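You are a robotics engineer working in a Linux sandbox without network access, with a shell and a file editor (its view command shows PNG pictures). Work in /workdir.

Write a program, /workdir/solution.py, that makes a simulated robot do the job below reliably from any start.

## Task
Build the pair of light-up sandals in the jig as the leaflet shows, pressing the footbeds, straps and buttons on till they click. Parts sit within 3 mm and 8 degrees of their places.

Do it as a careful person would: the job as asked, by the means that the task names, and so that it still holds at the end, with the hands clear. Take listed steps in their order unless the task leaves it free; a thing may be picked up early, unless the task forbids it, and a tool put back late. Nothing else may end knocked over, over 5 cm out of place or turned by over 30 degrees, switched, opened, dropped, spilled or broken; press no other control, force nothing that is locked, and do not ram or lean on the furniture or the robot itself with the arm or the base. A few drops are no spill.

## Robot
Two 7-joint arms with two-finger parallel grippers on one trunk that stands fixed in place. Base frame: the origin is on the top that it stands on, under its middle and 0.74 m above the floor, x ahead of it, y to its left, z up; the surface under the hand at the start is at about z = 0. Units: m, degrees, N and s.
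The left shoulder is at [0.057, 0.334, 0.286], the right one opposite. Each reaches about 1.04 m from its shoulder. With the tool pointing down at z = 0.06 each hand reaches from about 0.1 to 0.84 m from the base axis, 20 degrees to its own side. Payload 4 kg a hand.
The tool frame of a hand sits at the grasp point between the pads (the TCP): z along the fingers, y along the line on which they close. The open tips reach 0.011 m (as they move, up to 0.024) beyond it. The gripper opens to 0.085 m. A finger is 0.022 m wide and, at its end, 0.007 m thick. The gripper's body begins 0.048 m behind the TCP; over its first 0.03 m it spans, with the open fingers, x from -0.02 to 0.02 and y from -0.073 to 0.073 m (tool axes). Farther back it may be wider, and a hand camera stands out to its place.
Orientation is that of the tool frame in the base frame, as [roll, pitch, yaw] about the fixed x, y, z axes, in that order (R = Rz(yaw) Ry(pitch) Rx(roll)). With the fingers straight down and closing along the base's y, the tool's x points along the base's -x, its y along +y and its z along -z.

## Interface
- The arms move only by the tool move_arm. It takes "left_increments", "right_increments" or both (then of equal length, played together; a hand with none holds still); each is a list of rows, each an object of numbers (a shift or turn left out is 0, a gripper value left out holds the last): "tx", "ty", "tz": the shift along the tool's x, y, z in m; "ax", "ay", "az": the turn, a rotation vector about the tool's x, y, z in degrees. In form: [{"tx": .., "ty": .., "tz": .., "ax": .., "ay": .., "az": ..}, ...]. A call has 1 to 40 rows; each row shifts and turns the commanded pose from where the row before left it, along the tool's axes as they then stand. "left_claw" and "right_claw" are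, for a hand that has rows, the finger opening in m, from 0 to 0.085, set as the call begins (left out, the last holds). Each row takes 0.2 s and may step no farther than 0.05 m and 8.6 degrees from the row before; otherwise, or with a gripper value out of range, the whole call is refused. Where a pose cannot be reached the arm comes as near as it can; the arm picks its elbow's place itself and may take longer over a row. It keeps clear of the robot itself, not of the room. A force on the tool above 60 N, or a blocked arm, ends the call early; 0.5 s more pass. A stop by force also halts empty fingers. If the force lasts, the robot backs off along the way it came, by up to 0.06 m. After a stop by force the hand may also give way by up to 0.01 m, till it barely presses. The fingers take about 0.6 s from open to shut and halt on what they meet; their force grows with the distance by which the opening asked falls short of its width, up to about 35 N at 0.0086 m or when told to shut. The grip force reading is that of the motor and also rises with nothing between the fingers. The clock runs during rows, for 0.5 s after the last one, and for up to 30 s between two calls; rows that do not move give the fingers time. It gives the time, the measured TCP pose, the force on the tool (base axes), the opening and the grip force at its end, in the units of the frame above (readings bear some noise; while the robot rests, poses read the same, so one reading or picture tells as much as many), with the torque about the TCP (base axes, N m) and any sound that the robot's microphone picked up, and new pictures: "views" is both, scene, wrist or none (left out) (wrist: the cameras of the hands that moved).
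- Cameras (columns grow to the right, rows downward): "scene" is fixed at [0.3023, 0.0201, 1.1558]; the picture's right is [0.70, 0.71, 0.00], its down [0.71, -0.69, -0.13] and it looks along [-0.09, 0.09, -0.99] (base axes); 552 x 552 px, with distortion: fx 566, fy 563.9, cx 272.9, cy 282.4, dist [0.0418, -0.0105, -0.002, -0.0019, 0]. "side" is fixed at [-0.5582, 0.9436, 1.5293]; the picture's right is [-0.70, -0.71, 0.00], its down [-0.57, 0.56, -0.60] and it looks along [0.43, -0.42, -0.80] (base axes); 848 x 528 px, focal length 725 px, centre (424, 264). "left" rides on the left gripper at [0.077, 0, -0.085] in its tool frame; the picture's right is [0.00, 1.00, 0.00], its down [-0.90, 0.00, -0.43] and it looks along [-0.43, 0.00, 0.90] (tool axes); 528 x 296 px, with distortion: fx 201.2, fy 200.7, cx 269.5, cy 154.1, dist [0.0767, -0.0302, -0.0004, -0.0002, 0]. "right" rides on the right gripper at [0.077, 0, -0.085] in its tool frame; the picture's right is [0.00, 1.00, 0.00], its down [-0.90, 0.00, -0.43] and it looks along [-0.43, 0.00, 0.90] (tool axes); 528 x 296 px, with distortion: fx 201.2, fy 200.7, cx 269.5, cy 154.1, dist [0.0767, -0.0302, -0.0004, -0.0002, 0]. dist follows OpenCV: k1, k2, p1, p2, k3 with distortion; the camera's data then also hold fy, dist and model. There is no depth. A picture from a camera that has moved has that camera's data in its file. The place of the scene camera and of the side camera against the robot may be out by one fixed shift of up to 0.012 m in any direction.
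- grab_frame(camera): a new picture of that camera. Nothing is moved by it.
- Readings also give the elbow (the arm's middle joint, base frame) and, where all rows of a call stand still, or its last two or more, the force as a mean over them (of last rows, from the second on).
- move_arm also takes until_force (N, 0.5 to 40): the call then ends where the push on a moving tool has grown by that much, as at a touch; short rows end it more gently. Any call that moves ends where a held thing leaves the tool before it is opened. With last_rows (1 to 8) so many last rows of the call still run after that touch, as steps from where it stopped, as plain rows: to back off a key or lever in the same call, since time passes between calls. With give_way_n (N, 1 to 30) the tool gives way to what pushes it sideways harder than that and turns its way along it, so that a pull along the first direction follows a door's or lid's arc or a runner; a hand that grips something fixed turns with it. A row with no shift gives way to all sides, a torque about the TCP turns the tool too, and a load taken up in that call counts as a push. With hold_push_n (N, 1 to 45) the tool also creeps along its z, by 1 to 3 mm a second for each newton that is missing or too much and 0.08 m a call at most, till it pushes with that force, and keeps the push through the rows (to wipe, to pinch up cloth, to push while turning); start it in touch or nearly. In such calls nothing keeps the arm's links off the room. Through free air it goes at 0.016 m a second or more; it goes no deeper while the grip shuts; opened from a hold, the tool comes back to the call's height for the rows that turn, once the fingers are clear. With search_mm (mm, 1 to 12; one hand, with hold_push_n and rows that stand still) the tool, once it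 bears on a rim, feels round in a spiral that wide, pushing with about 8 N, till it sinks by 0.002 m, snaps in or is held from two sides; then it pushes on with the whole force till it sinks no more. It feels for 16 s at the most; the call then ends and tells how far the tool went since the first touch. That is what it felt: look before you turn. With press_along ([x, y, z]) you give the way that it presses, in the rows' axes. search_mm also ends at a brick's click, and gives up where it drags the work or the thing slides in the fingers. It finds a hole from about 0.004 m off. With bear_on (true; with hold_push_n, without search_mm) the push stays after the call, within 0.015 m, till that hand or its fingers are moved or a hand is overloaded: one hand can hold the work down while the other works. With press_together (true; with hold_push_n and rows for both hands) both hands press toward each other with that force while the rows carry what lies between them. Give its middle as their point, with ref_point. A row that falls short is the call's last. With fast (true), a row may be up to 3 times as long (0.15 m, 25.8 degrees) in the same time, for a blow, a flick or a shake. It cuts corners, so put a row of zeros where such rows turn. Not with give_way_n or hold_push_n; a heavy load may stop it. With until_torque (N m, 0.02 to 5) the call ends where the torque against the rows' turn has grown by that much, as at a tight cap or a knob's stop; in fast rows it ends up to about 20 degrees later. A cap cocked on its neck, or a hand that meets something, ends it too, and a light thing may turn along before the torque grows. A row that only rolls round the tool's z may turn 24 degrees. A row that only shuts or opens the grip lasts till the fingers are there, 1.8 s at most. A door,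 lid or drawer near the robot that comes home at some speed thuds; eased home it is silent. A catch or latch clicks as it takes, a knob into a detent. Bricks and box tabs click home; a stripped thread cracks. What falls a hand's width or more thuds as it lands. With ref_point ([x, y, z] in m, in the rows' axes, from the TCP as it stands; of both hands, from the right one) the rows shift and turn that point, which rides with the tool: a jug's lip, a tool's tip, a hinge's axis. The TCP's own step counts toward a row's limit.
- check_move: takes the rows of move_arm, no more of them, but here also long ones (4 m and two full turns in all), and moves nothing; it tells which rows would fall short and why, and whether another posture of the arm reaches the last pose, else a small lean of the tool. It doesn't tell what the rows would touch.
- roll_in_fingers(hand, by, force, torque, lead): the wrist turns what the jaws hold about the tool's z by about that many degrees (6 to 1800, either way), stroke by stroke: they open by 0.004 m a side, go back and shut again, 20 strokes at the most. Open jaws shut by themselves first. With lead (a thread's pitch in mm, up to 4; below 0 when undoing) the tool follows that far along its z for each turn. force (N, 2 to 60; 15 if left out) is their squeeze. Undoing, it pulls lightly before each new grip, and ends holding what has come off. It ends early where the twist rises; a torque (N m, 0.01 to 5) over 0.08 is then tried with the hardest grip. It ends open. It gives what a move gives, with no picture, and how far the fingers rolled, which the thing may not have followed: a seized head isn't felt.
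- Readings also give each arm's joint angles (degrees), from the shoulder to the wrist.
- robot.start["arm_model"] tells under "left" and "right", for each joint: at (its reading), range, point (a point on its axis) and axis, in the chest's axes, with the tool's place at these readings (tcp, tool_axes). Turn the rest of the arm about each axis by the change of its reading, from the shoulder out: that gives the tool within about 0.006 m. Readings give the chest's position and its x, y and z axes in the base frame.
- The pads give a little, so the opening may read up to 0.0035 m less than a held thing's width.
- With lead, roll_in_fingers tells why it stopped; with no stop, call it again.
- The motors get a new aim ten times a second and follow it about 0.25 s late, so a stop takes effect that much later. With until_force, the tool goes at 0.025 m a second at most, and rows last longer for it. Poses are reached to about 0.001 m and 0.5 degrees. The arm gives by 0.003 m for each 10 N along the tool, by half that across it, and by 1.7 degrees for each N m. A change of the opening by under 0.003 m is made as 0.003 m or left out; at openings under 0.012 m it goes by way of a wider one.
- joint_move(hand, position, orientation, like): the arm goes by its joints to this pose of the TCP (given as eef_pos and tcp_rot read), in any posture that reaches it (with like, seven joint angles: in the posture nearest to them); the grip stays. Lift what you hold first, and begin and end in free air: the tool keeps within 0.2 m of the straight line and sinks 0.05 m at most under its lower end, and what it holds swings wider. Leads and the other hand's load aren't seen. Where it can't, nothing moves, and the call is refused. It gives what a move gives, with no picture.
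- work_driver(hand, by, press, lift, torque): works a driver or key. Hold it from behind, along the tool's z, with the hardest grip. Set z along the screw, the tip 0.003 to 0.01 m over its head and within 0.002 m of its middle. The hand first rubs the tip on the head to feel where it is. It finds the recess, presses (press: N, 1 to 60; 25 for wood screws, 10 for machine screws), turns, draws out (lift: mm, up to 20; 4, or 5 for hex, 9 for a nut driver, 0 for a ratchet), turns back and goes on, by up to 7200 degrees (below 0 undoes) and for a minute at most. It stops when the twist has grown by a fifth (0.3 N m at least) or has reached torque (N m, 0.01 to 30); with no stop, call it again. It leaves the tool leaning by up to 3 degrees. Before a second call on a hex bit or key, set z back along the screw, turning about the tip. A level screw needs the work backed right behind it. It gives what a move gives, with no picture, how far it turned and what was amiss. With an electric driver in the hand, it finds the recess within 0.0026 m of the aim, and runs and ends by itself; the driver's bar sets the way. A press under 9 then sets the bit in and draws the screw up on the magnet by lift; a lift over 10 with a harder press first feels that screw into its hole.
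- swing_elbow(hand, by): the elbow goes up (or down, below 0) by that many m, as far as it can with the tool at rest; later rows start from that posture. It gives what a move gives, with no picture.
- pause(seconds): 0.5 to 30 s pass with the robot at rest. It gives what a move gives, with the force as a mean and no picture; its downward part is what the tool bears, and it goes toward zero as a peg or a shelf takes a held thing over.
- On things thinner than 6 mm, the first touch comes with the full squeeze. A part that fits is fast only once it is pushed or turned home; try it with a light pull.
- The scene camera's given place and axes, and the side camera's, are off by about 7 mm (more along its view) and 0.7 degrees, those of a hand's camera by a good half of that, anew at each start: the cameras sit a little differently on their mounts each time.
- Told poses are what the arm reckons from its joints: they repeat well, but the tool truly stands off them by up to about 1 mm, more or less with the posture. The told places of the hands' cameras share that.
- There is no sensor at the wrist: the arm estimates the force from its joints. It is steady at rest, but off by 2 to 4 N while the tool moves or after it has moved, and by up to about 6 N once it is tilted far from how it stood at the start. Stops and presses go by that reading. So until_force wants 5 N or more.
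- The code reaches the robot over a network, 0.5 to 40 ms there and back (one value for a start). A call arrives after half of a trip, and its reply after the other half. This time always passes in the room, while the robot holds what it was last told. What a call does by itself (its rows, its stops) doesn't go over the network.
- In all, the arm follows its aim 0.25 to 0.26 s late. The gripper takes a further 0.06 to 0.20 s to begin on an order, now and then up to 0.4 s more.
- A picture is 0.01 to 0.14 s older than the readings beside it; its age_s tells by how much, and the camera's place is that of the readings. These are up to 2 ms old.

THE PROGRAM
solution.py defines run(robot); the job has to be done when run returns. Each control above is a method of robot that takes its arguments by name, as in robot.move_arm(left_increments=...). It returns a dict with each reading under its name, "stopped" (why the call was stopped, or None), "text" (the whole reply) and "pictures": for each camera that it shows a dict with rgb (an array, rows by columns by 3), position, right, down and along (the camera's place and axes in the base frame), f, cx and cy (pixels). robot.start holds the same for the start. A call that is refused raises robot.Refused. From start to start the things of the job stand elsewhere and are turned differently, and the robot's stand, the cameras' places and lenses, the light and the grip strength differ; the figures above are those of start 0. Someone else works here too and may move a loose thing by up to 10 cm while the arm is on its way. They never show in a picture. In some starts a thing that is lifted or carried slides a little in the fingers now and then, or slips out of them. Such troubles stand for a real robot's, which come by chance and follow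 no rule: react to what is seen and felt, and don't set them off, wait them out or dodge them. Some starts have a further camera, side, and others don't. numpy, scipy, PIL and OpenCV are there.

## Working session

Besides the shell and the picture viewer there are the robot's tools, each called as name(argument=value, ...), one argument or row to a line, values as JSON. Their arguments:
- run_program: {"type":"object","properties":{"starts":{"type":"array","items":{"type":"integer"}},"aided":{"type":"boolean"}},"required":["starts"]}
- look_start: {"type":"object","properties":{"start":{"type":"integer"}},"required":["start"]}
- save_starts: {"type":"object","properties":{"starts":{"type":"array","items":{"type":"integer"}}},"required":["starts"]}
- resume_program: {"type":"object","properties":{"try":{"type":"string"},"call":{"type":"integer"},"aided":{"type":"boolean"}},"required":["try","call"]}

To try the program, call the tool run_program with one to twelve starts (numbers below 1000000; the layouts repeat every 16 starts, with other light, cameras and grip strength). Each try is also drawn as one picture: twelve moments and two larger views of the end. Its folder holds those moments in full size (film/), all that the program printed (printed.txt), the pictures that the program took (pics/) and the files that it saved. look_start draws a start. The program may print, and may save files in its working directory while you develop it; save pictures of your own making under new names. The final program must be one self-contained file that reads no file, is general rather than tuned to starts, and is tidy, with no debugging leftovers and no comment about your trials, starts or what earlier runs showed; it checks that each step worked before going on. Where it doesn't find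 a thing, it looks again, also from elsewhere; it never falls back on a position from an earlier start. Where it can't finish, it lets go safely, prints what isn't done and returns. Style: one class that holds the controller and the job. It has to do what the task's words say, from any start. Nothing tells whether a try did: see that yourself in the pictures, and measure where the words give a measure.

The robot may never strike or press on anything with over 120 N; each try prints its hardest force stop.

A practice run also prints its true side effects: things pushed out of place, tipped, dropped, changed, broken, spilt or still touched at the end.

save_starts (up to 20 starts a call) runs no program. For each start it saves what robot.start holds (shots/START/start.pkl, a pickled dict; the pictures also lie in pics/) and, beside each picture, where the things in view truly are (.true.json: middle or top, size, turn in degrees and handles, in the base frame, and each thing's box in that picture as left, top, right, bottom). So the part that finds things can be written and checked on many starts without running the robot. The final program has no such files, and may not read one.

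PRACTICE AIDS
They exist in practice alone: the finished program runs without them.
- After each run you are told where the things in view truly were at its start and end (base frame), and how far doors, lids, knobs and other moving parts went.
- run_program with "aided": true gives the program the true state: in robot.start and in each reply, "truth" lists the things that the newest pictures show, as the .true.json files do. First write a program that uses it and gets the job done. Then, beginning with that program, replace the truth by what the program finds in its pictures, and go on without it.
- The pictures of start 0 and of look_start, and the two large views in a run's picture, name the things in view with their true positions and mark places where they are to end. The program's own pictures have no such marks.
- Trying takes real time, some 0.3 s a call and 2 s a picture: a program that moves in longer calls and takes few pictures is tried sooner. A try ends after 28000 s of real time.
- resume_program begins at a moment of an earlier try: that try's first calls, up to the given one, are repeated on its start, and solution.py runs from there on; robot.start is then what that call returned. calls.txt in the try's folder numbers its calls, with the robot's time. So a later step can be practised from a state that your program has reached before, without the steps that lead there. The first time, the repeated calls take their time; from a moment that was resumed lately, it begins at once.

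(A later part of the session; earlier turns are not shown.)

```bash
cd /workdir && cat src/5_find.py
```

```text
    # ------------------------------------------------------------ finding the jig

    def spot_jig(self, view):
        """The jig's rough pose in this picture and its score: a dark plate with two light nests."""
        cell = 0.004
        xs, ys = np.arange(-0.1, 0.65, cell), np.arange(-0.6, 0.6, cell)
        grid = np.stack([*np.meshgrid(xs, ys), np.full((len(ys), len(xs)), JIG_TOP / 1000)], -1)
        rgb = cv2.remap(view["rgb"], self.project(view, grid).astype(np.float32), None, cv2.INTER_LINEAR)
        grey = rgb.max(2)
        seen = grey > 0
        if seen.mean() < 0.05:
            return 0.0, None
        dark = np.clip(3.6 - 5 * grey / np.median(grey[seen]), -1, 1) * seen
        best = 0.0, None
        for yaw in range(-102, -77, 3):
            def area(outline):
                corners = level(outline, 0) @ turn(Z, yaw).T / (1000 * cell) + 50
                return cv2.fillPoly(np.zeros((101, 101), np.float32), [np.int32(np.round(corners[:, :2]))], 1)

            plate, around = area(oblong(*np.multiply(JIG_HALF, 2))), area(oblong(*np.multiply(JIG_HALF, 2.3)))
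            nests = sum(area(sole_outline(side) + [x, 0]) for side, x in NEST_X.items())
            pattern = sum(weight * mask / mask.sum() for weight, mask in
                          ((0.5, plate - nests), (-0.3, nests), (-0.2, around - plate)))
            score = cv2.filter2D(dark, -1, pattern, borderType=cv2.BORDER_CONSTANT)
            row, column = np.unravel_index(score.argmax(), score.shape)
            if score.max() > best[0]:
                best = float(score.max()), frame([xs[column], ys[row], 0], yaw=yaw)
        return best

    def vantage(self, hands, target, distance, bearing=None):
        """A picture of the target from a wrist camera that has a free sight of it, best along this bearing."""
        paths, costs = [], []
        for yaw in range(-180, 180, 30):
            for lean in (0, 15, -20):
                tool = frame(rot=down(yaw, lean))
                sight = tool[:3, :3] @ turn(Y, -15) @ Z
                if (self.room_gap(target - np.outer(np.arange(0.03, distance, 0.02), sight)) > 0).all():
                    tool[:3, 3] = target - distance * sight - (tool @ CAMERA)[:3, 3]
                    paths.append([tool])
                    costs.append(abs(lean) / 60 + (0 if bearing is None else abs(wrap(yaw - bearing)) / 30))
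        reached = paths and self.reach(hands, paths, np.array(costs), TRAVEL_FLOOR - 0.02)
        return self.look(reached[0]) if reached else None

    def find_jig(self, views):
        for attempt in range(5):
            score, pose = best_of([self.spot_jig(view) for view in views])
            self.jig = frame([0.22, 0, 0], yaw=-90) if pose is None else pose
            self.leaflet = self.jig @ frame(0.11 * Y)
            if score > 0.4:
                return
            view = self.vantage(["left"], np.array([0.15, 0.15 * (-1) ** attempt, 0]), 0.5, 45 * attempt)
            views = [self.look("scene")] + [view] * (view is not None)
        raise RuntimeError("the jig isn't to be seen")

    def learn_mount(self, hand, views):
        """How the hand's camera really sits and where the jig is, from the fingers and the jig in these views."""
        def fingers(mount):
            return [(view, view["tool"] @ mount, *view["hiders"][0], []) for view in views]

        def everything(mount, jig):
            return fingers(mount) + [(view, view["tool"] @ mount, self.jig_model, jig, view["hiders"]) for view in views]

        results = []
        for shift in 0.005 * np.vstack([np.zeros(3), np.eye(3), -np.eye(3), 2 * Z, -2 * Z]):
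            guess = self.mount[hand] @ frame(shift)
            delta, quality = self.adjust(lambda d: fingers(guess @ nudge(d)), np.repeat([0.008, 0.002], 3), (12, 6, 3, 2))
            results.append((quality, guess @ nudge(delta)))
        mount, results = best_of(results)[1], []
        sigma = np.array([0.003] * 3 + [0.015] * 3 + [0.01, 0.01, 0.002, 1e-6, 1e-6, 0.1])
        for view in views:
            jig = self.spot_jig(dict(view, camera=view["tool"] @ mount))[1]
            jig = self.jig if jig is None else jig
            delta, quality = self.adjust(lambda d: everything(mount @ nudge(d[:6]), jig @ nudge(d[6:])), sigma,
                                         (8, 8, 5, 3, 2))
            results.append((quality, mount @ nudge(delta[:6]), jig @ nudge(delta[6:])))
        return best_of(results)

    def spot_leaflet(self, views):
        """The score and pose of the leaflet's stand by its print in these views; the origin is under its front edge."""
        sheet, shades, results = leaflet_print(), [], []
        for view in views:
            free = ~self.silhouette(view, view["hiders"], 15) if view["hiders"] else np.ones(view["rgb"].shape[:2])
            shades.append(np.float32(np.dstack([np.log(cv2.blur(view["rgb"].mean(2), (3, 3)) + 10) * free, free])))
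        plane = 0.005 * np.stack([*np.meshgrid(np.arange(-58, 68), np.arange(60)), np.zeros((60, 126))], -1)
        for ahead, yaw in itertools.product(np.arange(0.11, 0.3, 0.004), range(-14, 15, 2)):
            pose, ink, count = self.jig @ frame([0, ahead, 0], yaw=yaw), 0, 0.1
            points = carry(pose @ frame(rot=turn(X, LEAFLET_TILT)), plane)
            for view, shade in zip(views, shades):
                flat = cv2.remap(shade, np.float32(self.project(view, points)), None, cv2.INTER_LINEAR)
                around = cv2.blur(flat, (19, 17))
                ink += (around[..., 0] / (around[..., 1] + 1e-4) * flat[..., 1] - flat[..., 0]).clip(-0.4, 0.4)
                count += flat[..., 1]
            scores = cv2.matchTemplate(ink / np.sqrt(count), sheet, cv2.TM_CCOEFF_NORMED)[0]
            results.append((scores.max(), pose @ frame((0.005 * scores.argmax() - 0.08) * X)))
        return best_of(results)

    def find_leaflet(self, views):
        """Place the leaflet by these views, or else by new ones; gives the views that it took."""
        for bearing in (0, 90, -90, 0):
            score, pose = self.spot_leaflet(views)
            if score > 0.33:
                self.leaflet = pose
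                return views
            view = self.vantage(SIDES, carry(self.jig, np.array([0.02, 0.15, 0.29])), 0.2, bearing)
            views = views + [view] * (view is not None)
        raise RuntimeError("the leaflet isn't to be seen")

    def calibrate(self, hand):
        """Learn how the hand's camera sits from pictures of the jig, and give those pictures."""
        views = []
        for bearings in ((0, 100, -100), (50, -50, 180)):
            views += filter(None, [self.vantage([hand], self.jig[:3, 3], 0.25, bearing) for bearing in bearings])
            quality, mount, jig = self.learn_mount(hand, views) if views else (0, None, None)
            if quality > (0.75 if len(views) < 4 else 0.5):
                self.mount[hand], self.jig = mount, jig
                return [dict(view, camera=view["tool"] @ mount) for view in views]
        raise RuntimeError(f"the {hand} hand's camera doesn't make out the jig")

    # ------------------------------------------------------------ finding the parts

    @staticmethod
    def darkness(view, covered):
        """From 0 to 1: how much darker than the bench around it each grey spot is."""
        grey = view["rgb"].max(2)
        plain = (np.ptp(view["rgb"], axis=2) < 0.15 * grey + 8) & ~covered
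        bench = np.float32(plain & (grey > 0.6 * np.median(grey[~covered])))
        around = cv2.blur(grey * bench, (61, 61)) / (cv2.blur(bench, (61, 61)) + 1e-3)
        return np.clip(0.5 + 4 * (0.62 - grey / (around + 1)), 0, 1) * plain

    def patches(self, view, mask, covered):
        """The mask's patches that lie whole on the bench; those close together count as one."""
        count, ids, stats, middles = cv2.connectedComponentsWithStats(np.uint8(mask))
        edge = np.pad(covered[1:-1, 1:-1], 1, constant_values=True)
        eye, groups = view["camera"][:3, 3], []
        for i in sorted(range(1, count), key=lambda i: -stats[i, 4]):
            place = self.on_level(view, middles[i], 0.01)
            across, ahead, _ = carry(inv(self.jig), place)
            if stats[i, 4] > 3 and abs(across) < 0.65 and -0.38 < ahead < 0.35 and length(place - eye) < 0.55:
                near = [members for first, members in groups if length(first - place) < 0.016]
                near[0].append(i) if near else groups.append((place, [i]))
        for place, members in groups:
            patch = np.isin(ids, members)
            if not (patch & edge).any() and self.room_gap(np.linspace(place, eye, 20)).min() > -0.015:
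                yield patch

    def lay_over(self, view, model, pose, seen, window, centred):
        """How well the model's colours cover those seen in the window; if centred, it is first shifted onto them."""
        labels = self.draw(view, [(model, pose)], window, 2 if max(window[2:]) > 50 else 4)
        drawn = cv2.blur(cv2.resize(TINTS[labels], window[2:], interpolation=cv2.INTER_AREA), (3, 3))
        if length(drawn).sum() < 1:
            return 0.0, pose
        if centred:
            ours, theirs = (middle_of(length(image)) + window[:2] for image in (drawn, seen))
            drawn = cv2.warpAffine(drawn, np.c_[np.eye(2), theirs - ours], window[2:])
            z = carry(pose, model["dots"])[:, 2].mean()
            pose = frame(self.on_level(view, theirs, z) - self.on_level(view, ours, z)) @ pose
        return 1 - 1.5 * length(drawn - seen).sum() / (length(drawn) + length(seen)).sum(), pose

    def recognise(self, view, kinds, tint, patch):
        """(score, kind, pose) for each of these kinds that may be what makes the patch."""
        left, top, width, height = cv2.boundingRect(np.uint8(patch))
        pad = max(width, height) // 3 + 4
        window = (left - pad, top - pad, width + 2 * pad, height + 2 * pad)
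        seen = np.float32(tint * cv2.dilate(np.uint8(patch), np.ones((3, 3)))[..., None])
        seen = cv2.blur(cv2.warpAffine(seen, np.c_[np.eye(2), -np.array(window[:2])], window[2:]), (2, 2))
        for kind in kinds:
            model, turns, guesses = kind["model"], kind["period"] > 30, []
            place = self.on_level(view, middle_of(np.float32(patch)), model["dots"][:, 2].mean()) * [1, 1, 0]
            for yaw in range(0, kind["period"], 12) if turns else [0]:
                pose = frame(place, yaw=yaw) @ frame(-model["dots"].mean(0) * [1, 1, 0])
                size = np.ptp(self.project(view, carry(pose, model["dots"][::3])), axis=0)
                if (abs(size - [width, height]) < 0.3 * size.max() + 3).all():
                    guesses.append(self.lay_over(view, model, pose, seen, window, True))
            for overlap, pose in sorted(guesses, key=lambda guess: -guess[0])[:2]:
                if overlap > 0.15:
                    pose, quality = self.fit(view, model, pose, (5, 5, 0, 0, 0, 15 * turns), (4, 3, 2))
                    yield (2 * self.lay_over(view, model, pose, seen, window, False)[0] + quality) / 3, kind, pose

    def recognise_outsole(self, view, kinds, patch):
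        """(score, kind, pose) for each outsole whose round pocket may be this patch."""
        place = self.on_level(view, middle_of(np.float32(patch)), 0.01) * [1, 1, 0]
        scale = view["focal"][0] / length(place - view["camera"][:3, 3])
        if not 0.012 < math.sqrt(patch.sum()) / scale < 0.045:
            return
        spots = np.array([(x, y, BED_FLOOR) for y in (-20, -11, -2, -50, -62) for x in (-18, 0, 18)]) / 1000
        guesses = []
        for yaw in range(0, 360, 4):
            pose = frame(place, yaw=yaw) @ frame([0, -0.0415, 0])
            at = np.float32(self.project(view, carry(pose, spots))).reshape(-1, 3, 2)
            grey = cv2.remap(view["rgb"], at, None, cv2.INTER_LINEAR).min(2)
            guesses.append(((grey[:, ::2].min(1) - grey[:, 1]).mean() / (grey.mean() + 20), pose))
        contrast, pose = best_of(guesses)
        for kind in kinds if contrast > 0.3 else []:
            fitted, quality = self.fit(view, kind["model"], pose, (5, 5, 0, 0, 0, 8), (6, 4, 3, 2))
            yield quality, kind, fitted

    def silhouette(self, view, things, grow):
        return cv2.dilate(np.uint8(self.draw(view, things) > 0), np.ones((grow, grow))) > 0

    def detect(self, view):
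        """The loose parts that this picture shows."""
        hue, saturation, value = np.moveaxis(cv2.cvtColor(view["rgb"], cv2.COLOR_RGB2HSV), 2, 0)
        saturation = saturation * value / (value + 15)
        tint = np.dstack([np.cos(np.radians(hue)), np.sin(np.radians(hue)), 0 * hue])
        tint *= np.clip((saturation - 0.1) / 0.4, 0, 1)[..., None]
        covered, parts = self.silhouette(view, view["hiders"], 7), []
        known = covered | self.silhouette(view, [(self.jig_model["plate"], self.jig), *self.bodies(self.built())], 3)
        for family, (low, high, least, enough) in FAMILIES.items():
            kinds = [kind for kind in self.kinds.values() if kind["family"] == family]
            mask = ((hue - low) % 360 < (high - low) % 360) & (saturation > least) & (covered | ~known)
            if family == "dark":
                things = self.bodies([part for part in parts + self.loose if part["kind"]["family"] != family])
                dark = self.darkness(view, known | self.silhouette(view, things + view["hiders"], 3))
                mask, tint = dark > 0.5, dark[..., None] * Z
            for patch in self.patches(view, mask, covered):
                results = list(self.recognise_outsole(view, kinds, patch) if family == "brown"
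                               else self.recognise(view, kinds, tint, patch))
                if results and best_of(results)[0] > enough:
                    score, kind, pose = best_of(results)
                    worth = score - length((pose - view["camera"])[:3, 3]) - 0.5 * (family == "dark")
                    parts.append(dict(kind=kind, pose=pose, worth=worth))
        return parts

    # ------------------------------------------------------------ keeping stock

    @staticmethod
    def bodies(parts):
        return [(part["kind"]["model"], part["pose"]) for part in parts]

    def built(self):
        return [part for sandal in self.sandals.values() for part in sandal.values()]

    @staticmethod
    def overlap(a, b):
        """Whether the middle of one part lies on the other."""
        return any(cv2.pointPolygonTest(p["kind"]["hull"], (inv(p["pose"]) @ q["pose"])[:2, 3].tolist(), True) > -0.008
                   for p, q in ((a, b), (b, a)))

    def take_stock(self, view):
        """Merge what this picture shows into the list of loose parts, and mark that piece of bench as seen."""
        for part in self.detect(view):
            if all(part["worth"] > old["worth"] - 0.1 for old in self.loose if self.overlap(old, part)):
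                self.loose = [old for old in self.loose if not self.overlap(old, part)] + [part]
        cells, eye = carry(self.jig, self.cells), view["camera"][:3, 3]
        free = ~self.silhouette(view, view["hiders"] + self.bodies(self.built()), 25)
        free = np.pad(np.float32(free[15:-15, 15:-15]), 15)
        shown = cv2.remap(free, np.float32(self.project(view, cells))[None], None, cv2.INTER_NEAREST)[0]
        shown *= self.room_gap(np.linspace(cells + 0.01 * Z, eye, 12)).min(0) > 0
        self.unseen *= 1 - 0.9 * shown * np.clip((0.5 - length(cells - eye)) / 0.2, 0, 1)

    def forget(self, part):
        self.loose = [other for other in self.loose if other is not part]

    def lose(self, place):
        """The part being worked on is somewhere around this place."""
        self.last_place = place * [1, 1, 0]
        self.unseen += np.exp(-(length(carry(self.jig, self.cells) - self.last_place) / 0.15) ** 2)

    def search(self):
        """Look at the piece of bench that is least known, the nearer to the part's last place the better."""
        cells = carry(self.jig, self.cells)
        self.unseen *= (self.room_gap(cells) > 0) & (abs(self.cells[:, :2]) > np.array(JIG_HALF) / 1000).any(1)
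        near = np.exp(-(length(cells[:, None] - cells) / 0.09) ** 2)
        best = (near @ self.unseen * (self.unseen > 0) * np.exp(-length(cells - self.last_place) / 0.5)).argmax()
        self.unseen *= 1 - 0.5 * near[best]
        view = self.vantage(SIDES, cells[best], 0.29, self.random.uniform(-180, 180))
        if view is not None:
            self.take_stock(view)

    def find(self, kind, count):
        """Of the `count` loose parts of this kind, the one nearest to the last place; None if there is none."""
        for _ in range(30):
            parts = sorted((part for part in self.loose if part["kind"] is kind), key=lambda part: -part["worth"])
            if len(parts) >= count:
                break
            self.search()
        return min(parts[:count], key=lambda part: length(part["pose"][:3, 3] - self.last_place), default=None)
```

```bash
cd /workdir && cat src/6_pick.py src/7_place.py src/9_end.py
```

```text
    # ------------------------------------------------------------ planning a grip

    def obstacles(self, parts, around):
        """Points on the jig and on these parts within the gripper's span of a place."""
        dots = np.vstack([carry(pose, model["dots"]) for model, pose in [(self.jig_model, self.jig), *self.bodies(parts)]])
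        return dots[length((dots - around)[:, :2]) < 0.15]

    @staticmethod
    def finger_room(tool, width, dots):
        """Least distance of these points from the gripper as it straddles something of this width."""
        half, tip = width / 2 + MARGIN, tip_reach(width)
        middle, deep, wide, end = np.array([(0, 0.011, half + 0.008, tip), (0, 0.009, half + 0.019, tip - 0.014),
                                            (0, 0.02, half + 0.032, tip - 0.036), (0, 0.04, 0.073, -0.048),
                                            (0.078, 0.023, 0.025, -0.072)]).T
        x, y, z = carry(inv(tool), dots).T[..., None]
        return length(np.stack([abs(x - middle) - deep, abs(y) - wide, z - end], -1).clip(0)).min(initial=0.1)

    def holds(self, kind, pose, final, dots, yaws=None):
        """(cost, tool pose, width) for the ways to take hold of a part that leave room for the gripper."""
        for (point, width, along_x), yaw, lean in itertools.product(
                kind["grips"][:1] if final else kind["grips"][1:], yaws or range(0, 360, min(kind["period"], 180)),
                [0] if final else [0, 18, -18, 36, -36]):
            rot, options = down(yaw + 90 * along_x, lean), []
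            corner = rot @ [-0.0063 * np.sign(lean), 0, tip_reach(width) - 0.0047]
            for offset in (0, 0.004, -0.004) if final else (0, 0.004, -0.004, 0.007, -0.007):
                tool = pose @ frame(point + 0.0047 * Z - corner + offset * unit(rot[:, 0] * [1, 1, 0]), rot)
                room = self.finger_room(tool, width, dots)
                if room > 0.001 and lean * offset <= 0:
                    options.append((abs(lean) / 36 + 150 * abs(offset) + 2 * math.exp(-room / 0.004), tool, width))
            if options:
                yield min(options, key=lambda option: option[0])

    def seat(self, side, kind):
        """Where a part belongs."""
        sandal = self.sandals[side]
        if "stud" in kind:
            strap = sandal[kind["stud"]]
            return strap["pose"] @ frame((kind["seat"] - strap["kind"]["seat"]) * Z)
        if sandal:
            return sandal[side + " outsole"]["pose"] @ frame(kind["seat"])
        return self.jig @ frame(np.array([NEST_X[side], 0, NEST_FLOOR]) / 1000)

    def ways_in(self, side, kind, grip):
        """Paths of the tool down to the part's seat, for a part that lies so in the hand, and how crowded they are."""
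        seat, support = self.seat(side, kind), self.sandals[side].get(kind.get("stud"))
        dots = self.obstacles([part for part in self.built() if part is not support], seat[:3, 3])
        tools = [twin @ inv(grip) for twin in twins(kind, seat)]
        lowest = 0 if kind["force"] else kind["inside"]
        rooms = [self.finger_room(raised(tool, lowest), kind["grips"][0][1], dots) for tool in tools]
        return [[raised(tool, LIFT - seat[2, 3]), tool] for tool in tools], 2 * np.exp(-np.array(rooms) / 0.004)

    def onward_costs(self, side, kind, grips):
        """For each hand and each of these grips, the cost of taking the part to its seat."""
        paths, crowding = (np.concatenate(column) for column in zip(*(self.ways_in(side, kind, grip) for grip in grips)))
        return np.array([(self.rank(hand, paths, kind["grips"][0][1])[0] + crowding).reshape(len(grips), -1).min(1)
                         for hand in SIDES])

    def approach(self, side, part):
        """Bring a hand above the part, if possible in a grip in which it can fit it: (hand, grip, width, final)."""
        kind, pose = part["kind"], part["pose"]
        dots = self.obstacles([other for other in self.loose + self.built() if other is not part], pose[:3, 3])
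        for final in (True, False):
            holds = [hold for hold in self.holds(kind, pose, final, dots)
                     if all(length(twist(inv(hold[1]) @ tool) * np.repeat([20, 1], 3)) > 0.3 for tool in self.shunned)]
            if holds:
                costs, tools, widths = zip(*holds)
                grips = [inv(tool) @ pose for tool in tools]
                costs = np.array(costs) + (self.onward_costs(side, kind, grips) if final else 0)
                reached = self.reach(SIDES, [[raised(tool, LIFT), tool] for tool in tools], costs,
                                     openings=np.array(widths) + 2 * MARGIN)
                if reached:
                    return reached[0], grips[reached[1]], widths[reached[1]], final
        self.shunned = []
        self.forget(part)
        self.lose(pose[:3, 3])
        raise RuntimeError("no hand can get at it")

    # ------------------------------------------------------------ picking up and putting down

    def look_again(self, hand, part):
        """The part as a new picture shows it, or None."""
        view, kind = self.look(hand), part["kind"]
        self.forget(part)
        self.take_stock(view)
        for other in self.loose:
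            if other["kind"] is kind and length((other["pose"] - part["pose"])[:3, 3]) < 0.02:
                return other
        pose, quality = self.fit(view, kind["model"], part["pose"], (3, 3, 0, 0, 0, 5 * (kind["period"] > 30)))
        if quality < 0.6 or any(self.overlap(other, part) for other in self.loose):
            return None
        self.loose.append(dict(part, pose=pose))
        return self.loose[-1]

    def hover(self, side, part):
        """Hold open fingers above the part, seen anew if it can be: (part, hand, grip, width, final)."""
        for _ in range(4):
            hand, grip, width, final = self.approach(side, part)
            self.straddle = width + 2 * MARGIN
            self.move(hand, claw=self.straddle, rest=2)
            seen = self.look_again(hand, part)
            if seen is None and any(self.overlap(other, part) for other in self.loose):
                break
            part = seen or part
            part["pose"] = min(twins(part["kind"], part["pose"]),
                               key=lambda pose: length(twist(inv(self.aim[hand] @ grip) @ pose)[3:]))
            tool = part["pose"] @ inv(grip)
            miss = twist(inv(self.aim[hand]) @ raised(tool, LIFT))
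            dots = self.obstacles([other for other in self.loose + self.built() if other is not part], tool[:3, 3])
            if length(miss[:3]) < 0.008 and length(miss[3:]) < 0.2 and self.finger_room(tool, width, dots) > 0.0005:
                return part, hand, grip, width, final
        self.lose(part["pose"][:3, 3])
        raise RuntimeError("it isn't where it was")

    def pick(self, side, part):
        """Take the part up; tells whether the grip is one in which it can be fitted."""
        self.last_place = part["pose"][:3, 3]
        part, hand, grip, width, final = self.hover(side, part)
        kind, tool, sure = part["kind"], part["pose"] @ inv(grip), any(part is other for other in self.loose)
        self.shunned.append(tool)
        above = carry(part["pose"], kind["model"]["dots"])[:, 2].max() - carry(tool, tip_reach(width) * Z)[2] + 0.016
        if self.move(hand, raised(tool, above), rest=1, **({} if sure else {"until_force": 7})):
            raise RuntimeError("the fingers came down on something")
        pose, quality = self.fit(self.look(hand), kind["model"], part["pose"],
                                 (2, 2, 0, 0, 0, 6 * (kind["period"] > 30)), (5, 3, 2) if sure else (8, 5, 3, 2))
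        if quality < (0.4 if sure else 0.55):
            self.move(hand, raised(tool, LIFT), rest=1)
            pose, part = part["pose"], sure and self.look_again(hand, part)
            if not part or length((part["pose"] - pose)[:3, 3]) > 0.002:
                self.lose(pose[:3, 3])
                raise RuntimeError("it isn't where it was")
        part["pose"] = pose
        self.move(hand, raised(pose @ inv(grip), above))
        if self.move(hand, pose @ inv(grip), step=0.004, until_force=7):
            raise RuntimeError("the fingers came down on something")
        self.grasp(hand, width)
        self.forget(part)
        grip = nudge(twist(inv(self.tool(hand)) @ pose @ inv(grip)) * [1, 0, 1, 0, 1, 0]) @ grip
        self.held = dict(hand=hand, kind=kind, grip=grip, width=width, gap=self.opening(hand))
        self.move(hand, raised(self.aim[hand], 0.01), step=0.004)
        self.move(hand, raised(self.aim[hand], LIFT - 0.01), rest=1)
        self.see_load(self.look(hand))
        return final

    def grasp(self, hand, width):
        self.move(hand, claw=width - 0.011, rest=3)
        if self.reading[hand + "_finger_force"] < 2.5 or self.opening(hand) > width + 0.003:
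            raise RuntimeError("the fingers didn't close on it")

    def feel_load(self):
        """Follow the held part as it squashes or springs back between the fingers; raises if it is gone."""
        held, hand = self.held, self.held["hand"]
        force, gap = self.reading[hand + "_finger_force"], self.opening(hand)
        if force < 1.5:
            self.held = None
            self.lose(self.tool(hand)[:3, 3])
            raise RuntimeError("it slipped out of the fingers")
        grip = raised(held["grip"], tip_reach(gap) - tip_reach(held["gap"]))
        share = min((gap + force / PAD_STIFFNESS) / held["width"], 1)
        held.update(grip=grip, gap=gap, model=squashed(held["kind"]["model"], grip, share))

    def see_load(self, view):
        """Update how the part lies in the hand from this picture; gives how far it has shifted."""
        held, tool = self.held, view["tool"]
        dots, before = held["model"]["dots"], tool @ held["grip"]
        spread = ((0.7, 0.5, 0.1, 0.2, 0.4, 1) if held["kind"]["period"] == 360 else
                  (0.7, 0.03, 0.05, 0.03, 0.2, 0.4 if np.ptp(dots) > 0.045 else 0.03))
        pose, quality = self.fit(view, held["model"], before, spread, (4, 3, 2), tool @ frame(tip_reach(held["gap"]) * Z))
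        if quality < 0.3:
            return 0.0
        held["grip"], view["hiders"][1] = inv(tool) @ pose, (held["model"], pose)
        return length(carry(pose, dots) - carry(before, dots)).max()

    def let_go(self, hand):
        self.held = None
        self.move(hand, claw=max(self.straddle, self.opening(hand)), rest=2)
        self.rise(hand)

    def rise(self, hand):
        """Go straight up, slowly at first, to the height for travelling."""
        centres, radii = self.balls(hand, self.joints(hand)[None], self.opening(hand))
        missing = LIFT - (centres[0, :, 2] - radii).min()
        if missing > 0.006:
            heights = np.r_[0.004, 0.009, 0.015, np.arange(0.03, missing, 0.02), missing, missing].clip(0, missing)
            self.play(hand, [raised(self.aim[hand], height) for height in heights])

    def get_clear(self):
        """Free the working hand from whatever it was doing; it keeps what it holds properly."""
        if self.active and not self.held and self.reading[self.active + "_finger_force"] > 1:
            self.let_go(self.active)
        elif self.active:
            self.rise(self.active)

    def free_poses(self, kind):
        """Poses on the bench at which a part of this kind would lie clear of everything, with their costs."""
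        tree = cKDTree(np.vstack([carry(pose, model["dots"])[:, :2] for model, pose in
                                  [(self.jig_model, self.jig), *self.bodies(self.loose + self.built())]]))
        dots = kind["model"]["dots"][::len(kind["model"]["dots"]) // 60 + 1]
        for cell, unseen in zip(self.cells, self.unseen):
            place = carry(self.jig, cell) * [1, 1, 0]
            if abs(cell[1]) < 0.25 and abs(cell[0]) < 0.55 and abs(cell[:2]).max() > 0.12:
                spans = [length((place - arm["shoulder"])[:2]) for arm in self.arms.values()]
                for yaw in range(0, 360, 45):
                    points = carry(frame(place, yaw=yaw), dots)
                    room = min(tree.query(points[:, :2])[0].min(), self.room_gap(points).min())
                    if room > 0.015:
                        awkward = sum(max(0.3 - span, span - 0.62, 0) for span in spans)
                        yield 10 * awkward + unseen + 2 * math.exp(-room / 0.02), frame(place, yaw=yaw)

    def set_aside(self, side):
        """Put the held part down on a free spot from which one of the hands can take it to its seat."""
        hand, kind, grip, width = (self.held[key] for key in ("hand", "kind", "grip", "width"))
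        for _ in range(4):
            spots = sorted(self.free_poses(kind), key=lambda spot: spot[0] + self.random.uniform(0, 0.5))[:80]
            paths, costs, regrips = [], [], []
            for cost, pose in spots:
                dots = self.obstacles(self.loose + self.built(), pose[:3, 3])
                holds = list(self.holds(kind, pose, True, dots, (0, 180)))
                if len(holds) == 2 and self.finger_room(pose @ inv(grip), width, dots) > 0.006:
                    paths.append([raised(pose @ inv(grip), LIFT), pose @ inv(grip)])
                    costs.append(cost + holds[0][0])
                    regrips += [[raised(tool, LIFT), tool] for _, tool, _ in holds]
            if not paths:
                continue
            if side:
                onward = self.onward_costs(side, kind, [inv(tool) @ paths[0][1] @ grip for _, tool in regrips[:2]])
                again = np.array([self.rank(other, regrips, OPEN)[0].reshape(-1, 2) for other in SIDES])
                costs = costs + (again + onward[:, None]).min((0, 2)).clip(0, 20)
            reached = self.reach([hand], paths, np.array(costs))
            if reached:
                tool = paths[reached[1]][1]
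                self.take_stock(self.look(hand))
                dots = self.obstacles(self.loose, tool[:3, 3])
                gap = cKDTree(carry(tool @ grip, kind["model"]["dots"])[:, :2]).query(dots[:, :2])[0].min(initial=1)
                if gap > 0.008 and self.finger_room(tool, width, dots) > 0.003:
                    self.move(hand, raised(tool, 0.012))
                    self.move(hand, raised(tool, -0.004), step=0.002, until_force=5)
                    self.last_place = (tool @ grip)[:3, 3]
                    self.loose.append(dict(kind=kind, pose=tool @ grip, worth=1.0))
                    return self.let_go(hand)
        raise RuntimeError("there is no free spot for it")

    # ------------------------------------------------------------ fitting a part

    def see_support(self, view, side, kind):
        """Update the poses of the jig and all in it from what the part goes into or onto, or from its neighbour."""
        side = side if self.sandals[side] else self.other(side)
        sandal = self.sandals[side]
        support = sandal.get(kind.get("stud", side + " outsole"))
        model, before = (support["kind"]["model"], support["pose"]) if support else (self.jig_model, self.jig)
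        if support and kind["family"] != "brown" and "stud" not in kind:
            model = outsole_shape(side, min(len(sandal) - bool(self.held), 3))
        pose, quality = self.fit(view, model, before, (1.5, 1.5, 0.1, 0.03, 0.03, 1), (4, 3, 2),
                                 others=self.bodies([part for part in self.built() if part is not support]))
        if quality < 0.3:
            raise RuntimeError("its seat isn't where it should be")
        self.jig = pose @ inv(before) @ self.jig
        for part in self.built():
            part["pose"] = pose @ inv(before) @ part["pose"]

    def align(self, side, hand, kind):
        """Look at the part and its seat; gives the pose of the tool at which the part would sit in it."""
        view = self.look(hand)
        if self.see_load(view) > 0.0025:
            raise RuntimeError("it has slid in the fingers")
        self.see_support(view, side, kind)
        return min((seat @ inv(self.held["grip"]) for seat in twins(kind, self.seat(side, kind))),
                   key=lambda tool: length(twist(inv(self.aim[hand]) @ tool)[3:]))

    def enter(self, hand, kind, home):
        """Lower the part over its seat, at one spot after the other, till it goes past the rim."""
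        for x, y in [(0, 0), *circle(0.0009, 6)[[0, 3, 1, 4, 2, 5]], *circle(0.0018, 12)]:
            spot = home @ frame([x, y, 0])
            self.move(hand, raised(spot, kind["entry"] + 0.0034))
            if self.sink(hand, raised(spot, kind["inside"])):
                return
            self.move(hand, raised(self.aim[hand], 0.004))
        raise RuntimeError("it doesn't go into its seat")

    def push(self, hand, force):
        """Push straight down till a click is heard or the force is reached, then ease off."""
        for _ in range(round(force / STIFFNESS / 0.002) + 3):
            if self.clicked or self.lag(hand) * STIFFNESS > force:
                break
            self.move(hand, raised(self.aim[hand], -0.002))
        self.move(hand, raised(self.aim[hand], max(self.lag(hand) - 0.0005, 0)), step=0.004)

    def press_from_above(self, hand, kind, seat):
        """Press the part home with the finger tips."""
        y, top, opening = np.array(kind["top"]) / 1000
        tool = frame(carry(seat, np.array([0, y, top + tip_reach(opening)])), self.aim[hand][:3, :3])
        self.move(hand, claw=opening, rest=3)
        self.move(hand, raised(tool, 0.012))
        self.move(hand, raised(tool, 0.002), step=0.003)
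        self.push(hand, 38)
        self.rise(hand)

    def place(self, side):
        hand, kind = self.held["hand"], self.held["kind"]
        paths, crowding = self.ways_in(side, kind, self.held["grip"])
        if not self.reach([hand], paths, crowding):
            raise RuntimeError("the hand can't get to its seat")
        home = self.align(side, hand, kind)
        self.move(hand, raised(home, kind["entry"] + 0.008), rest=4)
        home = self.align(side, hand, kind)
        self.clicked = False
        self.enter(hand, kind, home)
        if kind["force"]:
            self.push(hand, kind["force"])
        self.let_go(hand)
        if "top" in kind and not self.clicked:
            self.press_from_above(hand, kind, self.seat(side, kind))
        self.inspect(side, hand, kind)

    def inspect(self, side, hand, kind):
        """Count the part as fitted if a new picture shows it in its seat."""
        view = self.look(hand)
        view["hiders"].append((kind["model"], self.seat(side, kind)))
        self.see_support(view, side, kind)
        seat = self.seat(side, kind)
        pose, quality = self.fit(view, kind["model"], seat, (1.5, 1.5, 0.1, 0.03, 0.03, 3 * (kind["period"] > 30)),
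                                 others=self.bodies(self.built()))
        self.sandals[side][kind["name"]] = dict(kind=kind, pose=seat if self.sandals[side] else pose)

    # ------------------------------------------------------------ the job

    def install(self, side, kind, count):
        """Bring one of `count` like parts to its seat, beginning again from wherever it lies after a mishap."""
        self.last_place, self.shunned = carry(self.jig, X * (-0.4 if side == "left" else 0.4)), []
        for _ in range(14):
            try:
                self.get_clear()
                if self.held:
                    self.set_aside(side)
                part = self.find(kind, count)
                if part is None:
                    break
                if self.pick(side, part):
                    return self.place(side)
            except RuntimeError as trouble:
                self.note(f"{kind['name']} for the {side} sandal: {trouble}")
        raise RuntimeError(f"the {kind['name']} for the {side} sandal couldn't be fitted")

    def todo(self):
        return [(side, step.format(side)) for step in STEPS for side in SIDES
                if step.format(side) not in self.sandals[side]]

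    def prepare(self):
        """Find the jig and the leaflet, and learn how both hands' cameras sit."""
        views = [self.as_view(name, picture) for name, picture in self.robot.start["pictures"].items()]
        self.find_jig(views)
        views = self.find_leaflet([view for view in views if view["name"] in SIDES])
        self.park("right")
        close_ups = self.calibrate("left") + self.calibrate("right")
        self.find_leaflet([dict(view, camera=view["tool"] @ self.mount[view["name"]]) for view in views])
        for view in close_ups:
            self.take_stock(view)

    def finish(self):
        """Put down what is still in the hand, and take the hands clear."""
        for _ in range(3):
            try:
                self.get_clear()
                if self.held:
                    self.set_aside(None)
                return self.active and self.park(self.active)
            except RuntimeError as trouble:
                self.note(trouble)

    def build(self):
        try:
            self.prepare()
            for side, name in self.todo():
                self.install(side, self.kinds[name], sum(name == other for _, other in self.todo()))
        except RuntimeError as trouble:
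            self.note(trouble)
        self.finish()
        left = [f"{name} of the {side} sandal" for side, name in self.todo()]
        self.note("not done: " + ", ".join(left) if left else "both sandals are built")



def run(robot):
    Cobbler(robot).build()
```

```bash
cd /workdir && cat dev.py so.py ed.py build.py py
```

```text
"""Recording wrapper and replay robot (development only)."""
import pickle, sys, traceback, numpy as np
np.set_printoptions(precision=2,suppress=True,linewidth=220)
class Recorder:
    def __init__(s,robot,start=None):
        s._r=robot; s.start=start or robot.start; s.Refused=robot.Refused; s._f=open('log.pkl','wb'); pickle.dump(('start',{},start or robot.start),s._f); s.n=0
    def __getattr__(s,name):
        def call(**kw):
            s.n+=1
            try: out=getattr(s._r,name)(**kw)
            except s.Refused as e:
                pickle.dump((name,kw,str(e)),s._f); s._f.flush(); s.refusals=s.__dict__.get('refusals',0)+1; raise
            pickle.dump((name,kw,out),s._f); s._f.flush(); return out
        return call
def records(path):
    out=[]
    with open(path,'rb') as f:
        while True:
            try: out.append(pickle.load(f))
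            except (EOFError,pickle.UnpicklingError): return out
            if isinstance(out[-1],tuple) and out[-1][0]=='offset': out+=[('skip',{},'')]*(out.pop()[2])
class End(BaseException): pass
class Replay:
    class Refused(Exception): pass
        s.log=records(path); s.start=s.log[0][2]; s.n=0
    def __getattr__(s,name):
        def call(**kw):
            s.n+=1
            if s.n>=len(s.log) or s.log[s.n][0]!=name: raise End(f'call {s.n}: {name}')
            out=s.log[s.n][2]
            if isinstance(out,str): raise s.Refused(out)
            return out
        return call
import types, cv2
def views(path,mounts=None):
    """Cobbler and {call number: view} of a recorded run."""
    import main
    L=records(path); c=main.Cobbler(types.SimpleNamespace(start=L[0][2])); V={}
    if mounts: c.mount.update(mounts)
    for i,(n,kw,out) in enumerate(L):
        if isinstance(out,str): continue
        if 'left_eef_pos' in out: c.reading=out
        if n=='grab_frame': V[i]=c.as_view(kw['camera'],out['pictures'][kw['camera']])
    return c,V,L
def overlay(c,v,things,centre=None,half=(264,148),scale=2,others=(),cam=None,colors=[(0,255,0),(255,0,255),(255,255,0),(0,255,255)]):
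    from main import inv,carry
    cam=v['camera'] if cam is None else cam
    ctr=np.array([264,148.]) if centre is None else c.pixels(v,carry(inv(cam),np.array(centre,float))); half=np.broadcast_to(half,2)
    M=np.array([[scale,0,(half[0]-ctr[0])*scale],[0,scale,(half[1]-ctr[1])*scale]])
    im=cv2.warpAffine(v['rgb'],M,(int(2*half[0]*scale),int(2*half[1]*scale)),flags=cv2.INTER_CUBIC).clip(0,255).astype(np.uint8)
    for k,(m,P) in enumerate(things):
        p=c.outline(v,m,inv(cam)@P,[(a,inv(cam)@b) for a,b in others if a is not m])[0]; at=c.pixels(v,carry(inv(cam)@P,p))
        for a in at@M[:,:2].T+M[:,2]: cv2.circle(im,tuple(np.round(a*16).astype(int).tolist()),12,colors[k%len(colors)],-1,cv2.LINE_AA,4)
    return im

def traced(base):
    """Subclass that writes what it does into out.txt and its fits into fits.pkl."""
    import main, time
    from main import twist, inv, heading, length
    class T(base):
        patience=10
        def __init__(s,robot):
            s.out=open('out.txt','w'); s.fits=open('fits.pkl','wb'); s.t0=time.time(); s.depth=0; s.ctx=[]
            base.__init__(s,robot)
        def w(s,*a):
            print(f"{s.robot.n:4d} {s.reading['time']:6.1f} r{time.time()-s.t0:4.0f}",'  '*len(s.ctx),*a,file=s.out,flush=True)
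        def note(s,*a):
            s.w('NOTE',*a)
            base.note(s,f'#{s.robot.n}',*[str(x)[:130] for x in a]); s.notes=getattr(s,'notes',0)+1
            if s.notes>s.patience: raise End()
        def fit(s,view,model,pose,spread,*a,**k):
            P,q=base.fit(s,view,model,pose,spread,*a,**k)
            who=sys._getframe(1).f_code.co_name
            if not who.startswith('recognise'):
                d=twist(inv(pose)@P); s.w('fit',who,'q%.2f'%q,'d',d[:3]*1e3,np.degrees(d[3:]),'at',P[:3,3]*1e3,'%.1f'%heading(P))
                pickle.dump(dict(n=s.robot.n,who=who,view={k_:v for k_,v in view.items() if k_!='rgb'},model=model,before=pose,pose=P,q=q,others=k.get('others',())),s.fits); s.fits.flush()
            return P,q
        def play(s,hand,poses,claw=None,**how):
            try: return base.play(s,hand,poses,claw,**how)
            finally:
                r=s.reading; who=[f.name for f in traceback.extract_stack()[-4:-1] if f.name not in('move','play')][-1]
                extra={k:v for k,v in r.items() if not k.startswith(('left','right','chest')) and k not in('text','time','pictures','truth') and v}
                s.w(who,hand[0],'z%.1f'%(s.tool(hand)[2,3]*1e3),'err',(s.tool(hand)-s.aim[hand])[:3,3]*1e3,'F',r[hand+'_contact_force'],'w%.1f'%(r[hand+'_gripper_width']*1e3),'g',r[hand+'_finger_force'],extra or '')
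    def wrapm(name,show):
        def f(s,*a,**k):
            s.w('>',name,show(s,*a)); s.ctx.append(name)
            try: return getattr(super(T,s),name)(*a,**k)
            finally: s.ctx.pop()
        setattr(T,name,f)
    def snap(s,side,kind,c):
        pack=lambda p:dict(p,kind=p['kind']['name'])
        st={k:getattr(s,k) for k in STATE}; st.update(loose=[pack(p) for p in s.loose],sandals={a:{n:pack(p) for n,p in d.items()} for a,d in s.sandals.items()})
        pickle.dump(st,open(f'state_{s.robot.n}.pkl','wb'))
        return f"==== {side} {kind['name']}"
    wrapm('install',snap)
    wrapm('pick',lambda s,side,p:f"{p['pose'][:2,3]*1e3} {heading(p['pose']):.0f} worth {p['worth']:.2f}")
    wrapm('place',lambda s,*a:'')
    wrapm('set_aside',lambda s,*a:'')
    wrapm('press_from_above',lambda s,*a:'')
    wrapm('search',lambda s,*a:'')
    wrapm('enter',lambda s,h,k,home:f"home z {home[2,3]*1e3:.1f}")
    wrapm('travel',lambda s,h,t,q:f"{h} {t[:3,3]*1e3} yaw {heading(t):.0f} lean {np.degrees(np.arccos(-t[2,2].clip(-1,1))):.0f}")
    return T

STATE='reading aim resting mount jig leaflet unseen active straddle arms random last_place'.split()
def resumed(cls,robot,run,n):
    """cls in the state that it had at call n of that run."""
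    import glob
    d=rundir(run); r=Recorder(robot,pickle.load(open(d+'/log.pkl','rb'))[2]); r.n=n
    pickle.dump(('offset',{},n),r._f)
    c=cls(r); st=pickle.load(open(f'{d}/state_{n}.pkl','rb')); un=lambda p:dict(p,kind=c.kinds[p['kind']])
    c.__dict__.update(st); c.loose=[un(p) for p in c.loose]; c.sandals={a:{k:un(p) for k,p in x.items()} for a,x in c.sandals.items()}
    c.prepare=lambda:True
    return c

def go(c):
    import time
    t=time.time()
    try: c.build()
    except End: print('gave up')
    print('refusals',c.robot.__dict__.get('refusals',0),'real %.0f'%(time.time()-t))

def rundir(key):
    import glob
    a,_,b=key.partition('_')
    return glob.glob(f'/workdir/runs/{int(a):03d}_start{b or "*"}')[0]

def offline(run,n,cls=None):
    """A Cobbler in the state of call n of that run, without a robot."""
    import main
    d=rundir(run); start=pickle.load(open(d+'/log.pkl','rb'))[2]
    c=(cls or main.Cobbler)(types.SimpleNamespace(start=start)); st=pickle.load(open(f'{d}/state_{n}.pkl','rb')); un=lambda p:dict(p,kind=c.kinds[p['kind']])
    arms=c.arms; c.__dict__.update(st); c.arms=arms; c.loose=[un(p) for p in c.loose]; c.sandals={a:{k:un(p) for k,p in x.items()} for a,x in c.sandals.items()}
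    return c
"""so.py run from to [regex] : compact log"""
import sys,glob,re
run=__import__("dev").rundir(sys.argv[1]); a,b=int(sys.argv[2]),int(sys.argv[3])
for l in open(run+'/out.txt'):
    n=int(l[:4])
    if a<=n<=b and (len(sys.argv)<5 or re.search(sys.argv[4],l)):
        t=re.sub(r'\s+',' ',l[18:]).replace('[ ','[').replace(' ]',']').strip()
        print(n,t[:170])
"""rep(file, old, new): exact single replacement"""
def rep(f,a,b):
    p='/workdir/src/'+f; s=open(p).read(); assert s.count(a)==1,(f,s.count(a),a[:60]); open(p,'w').write(s.replace(a,b))
def between(f,a,b,new):
    p='/workdir/src/'+f; s=open(p).read(); i=s.index(a); j=s.index(b,i) if b else len(s); open(p,'w').write(s[:i]+new+s[j:])
import glob
open('/workdir/main.py','w').write(''.join(open(f).read() for f in sorted(glob.glob('/workdir/src/*.py'))).rstrip()+'\n')
#!/bin/sh
PYTHONPATH=/workdir:$PYTHONPATH exec python3 "$@"
```

```bash
cd /workdir && python3 build.py && python3 -c "import main" && df -h /workdir | tail -1 && du -sh runs && free -m
```

```text
/dev/vda        252G  2.3G   79G   3% /
780M	runs
               total        used        free      shared  buff/cache   available
Mem:            3984         375        3410          13         421        3608
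Swap:              0           0           0
```

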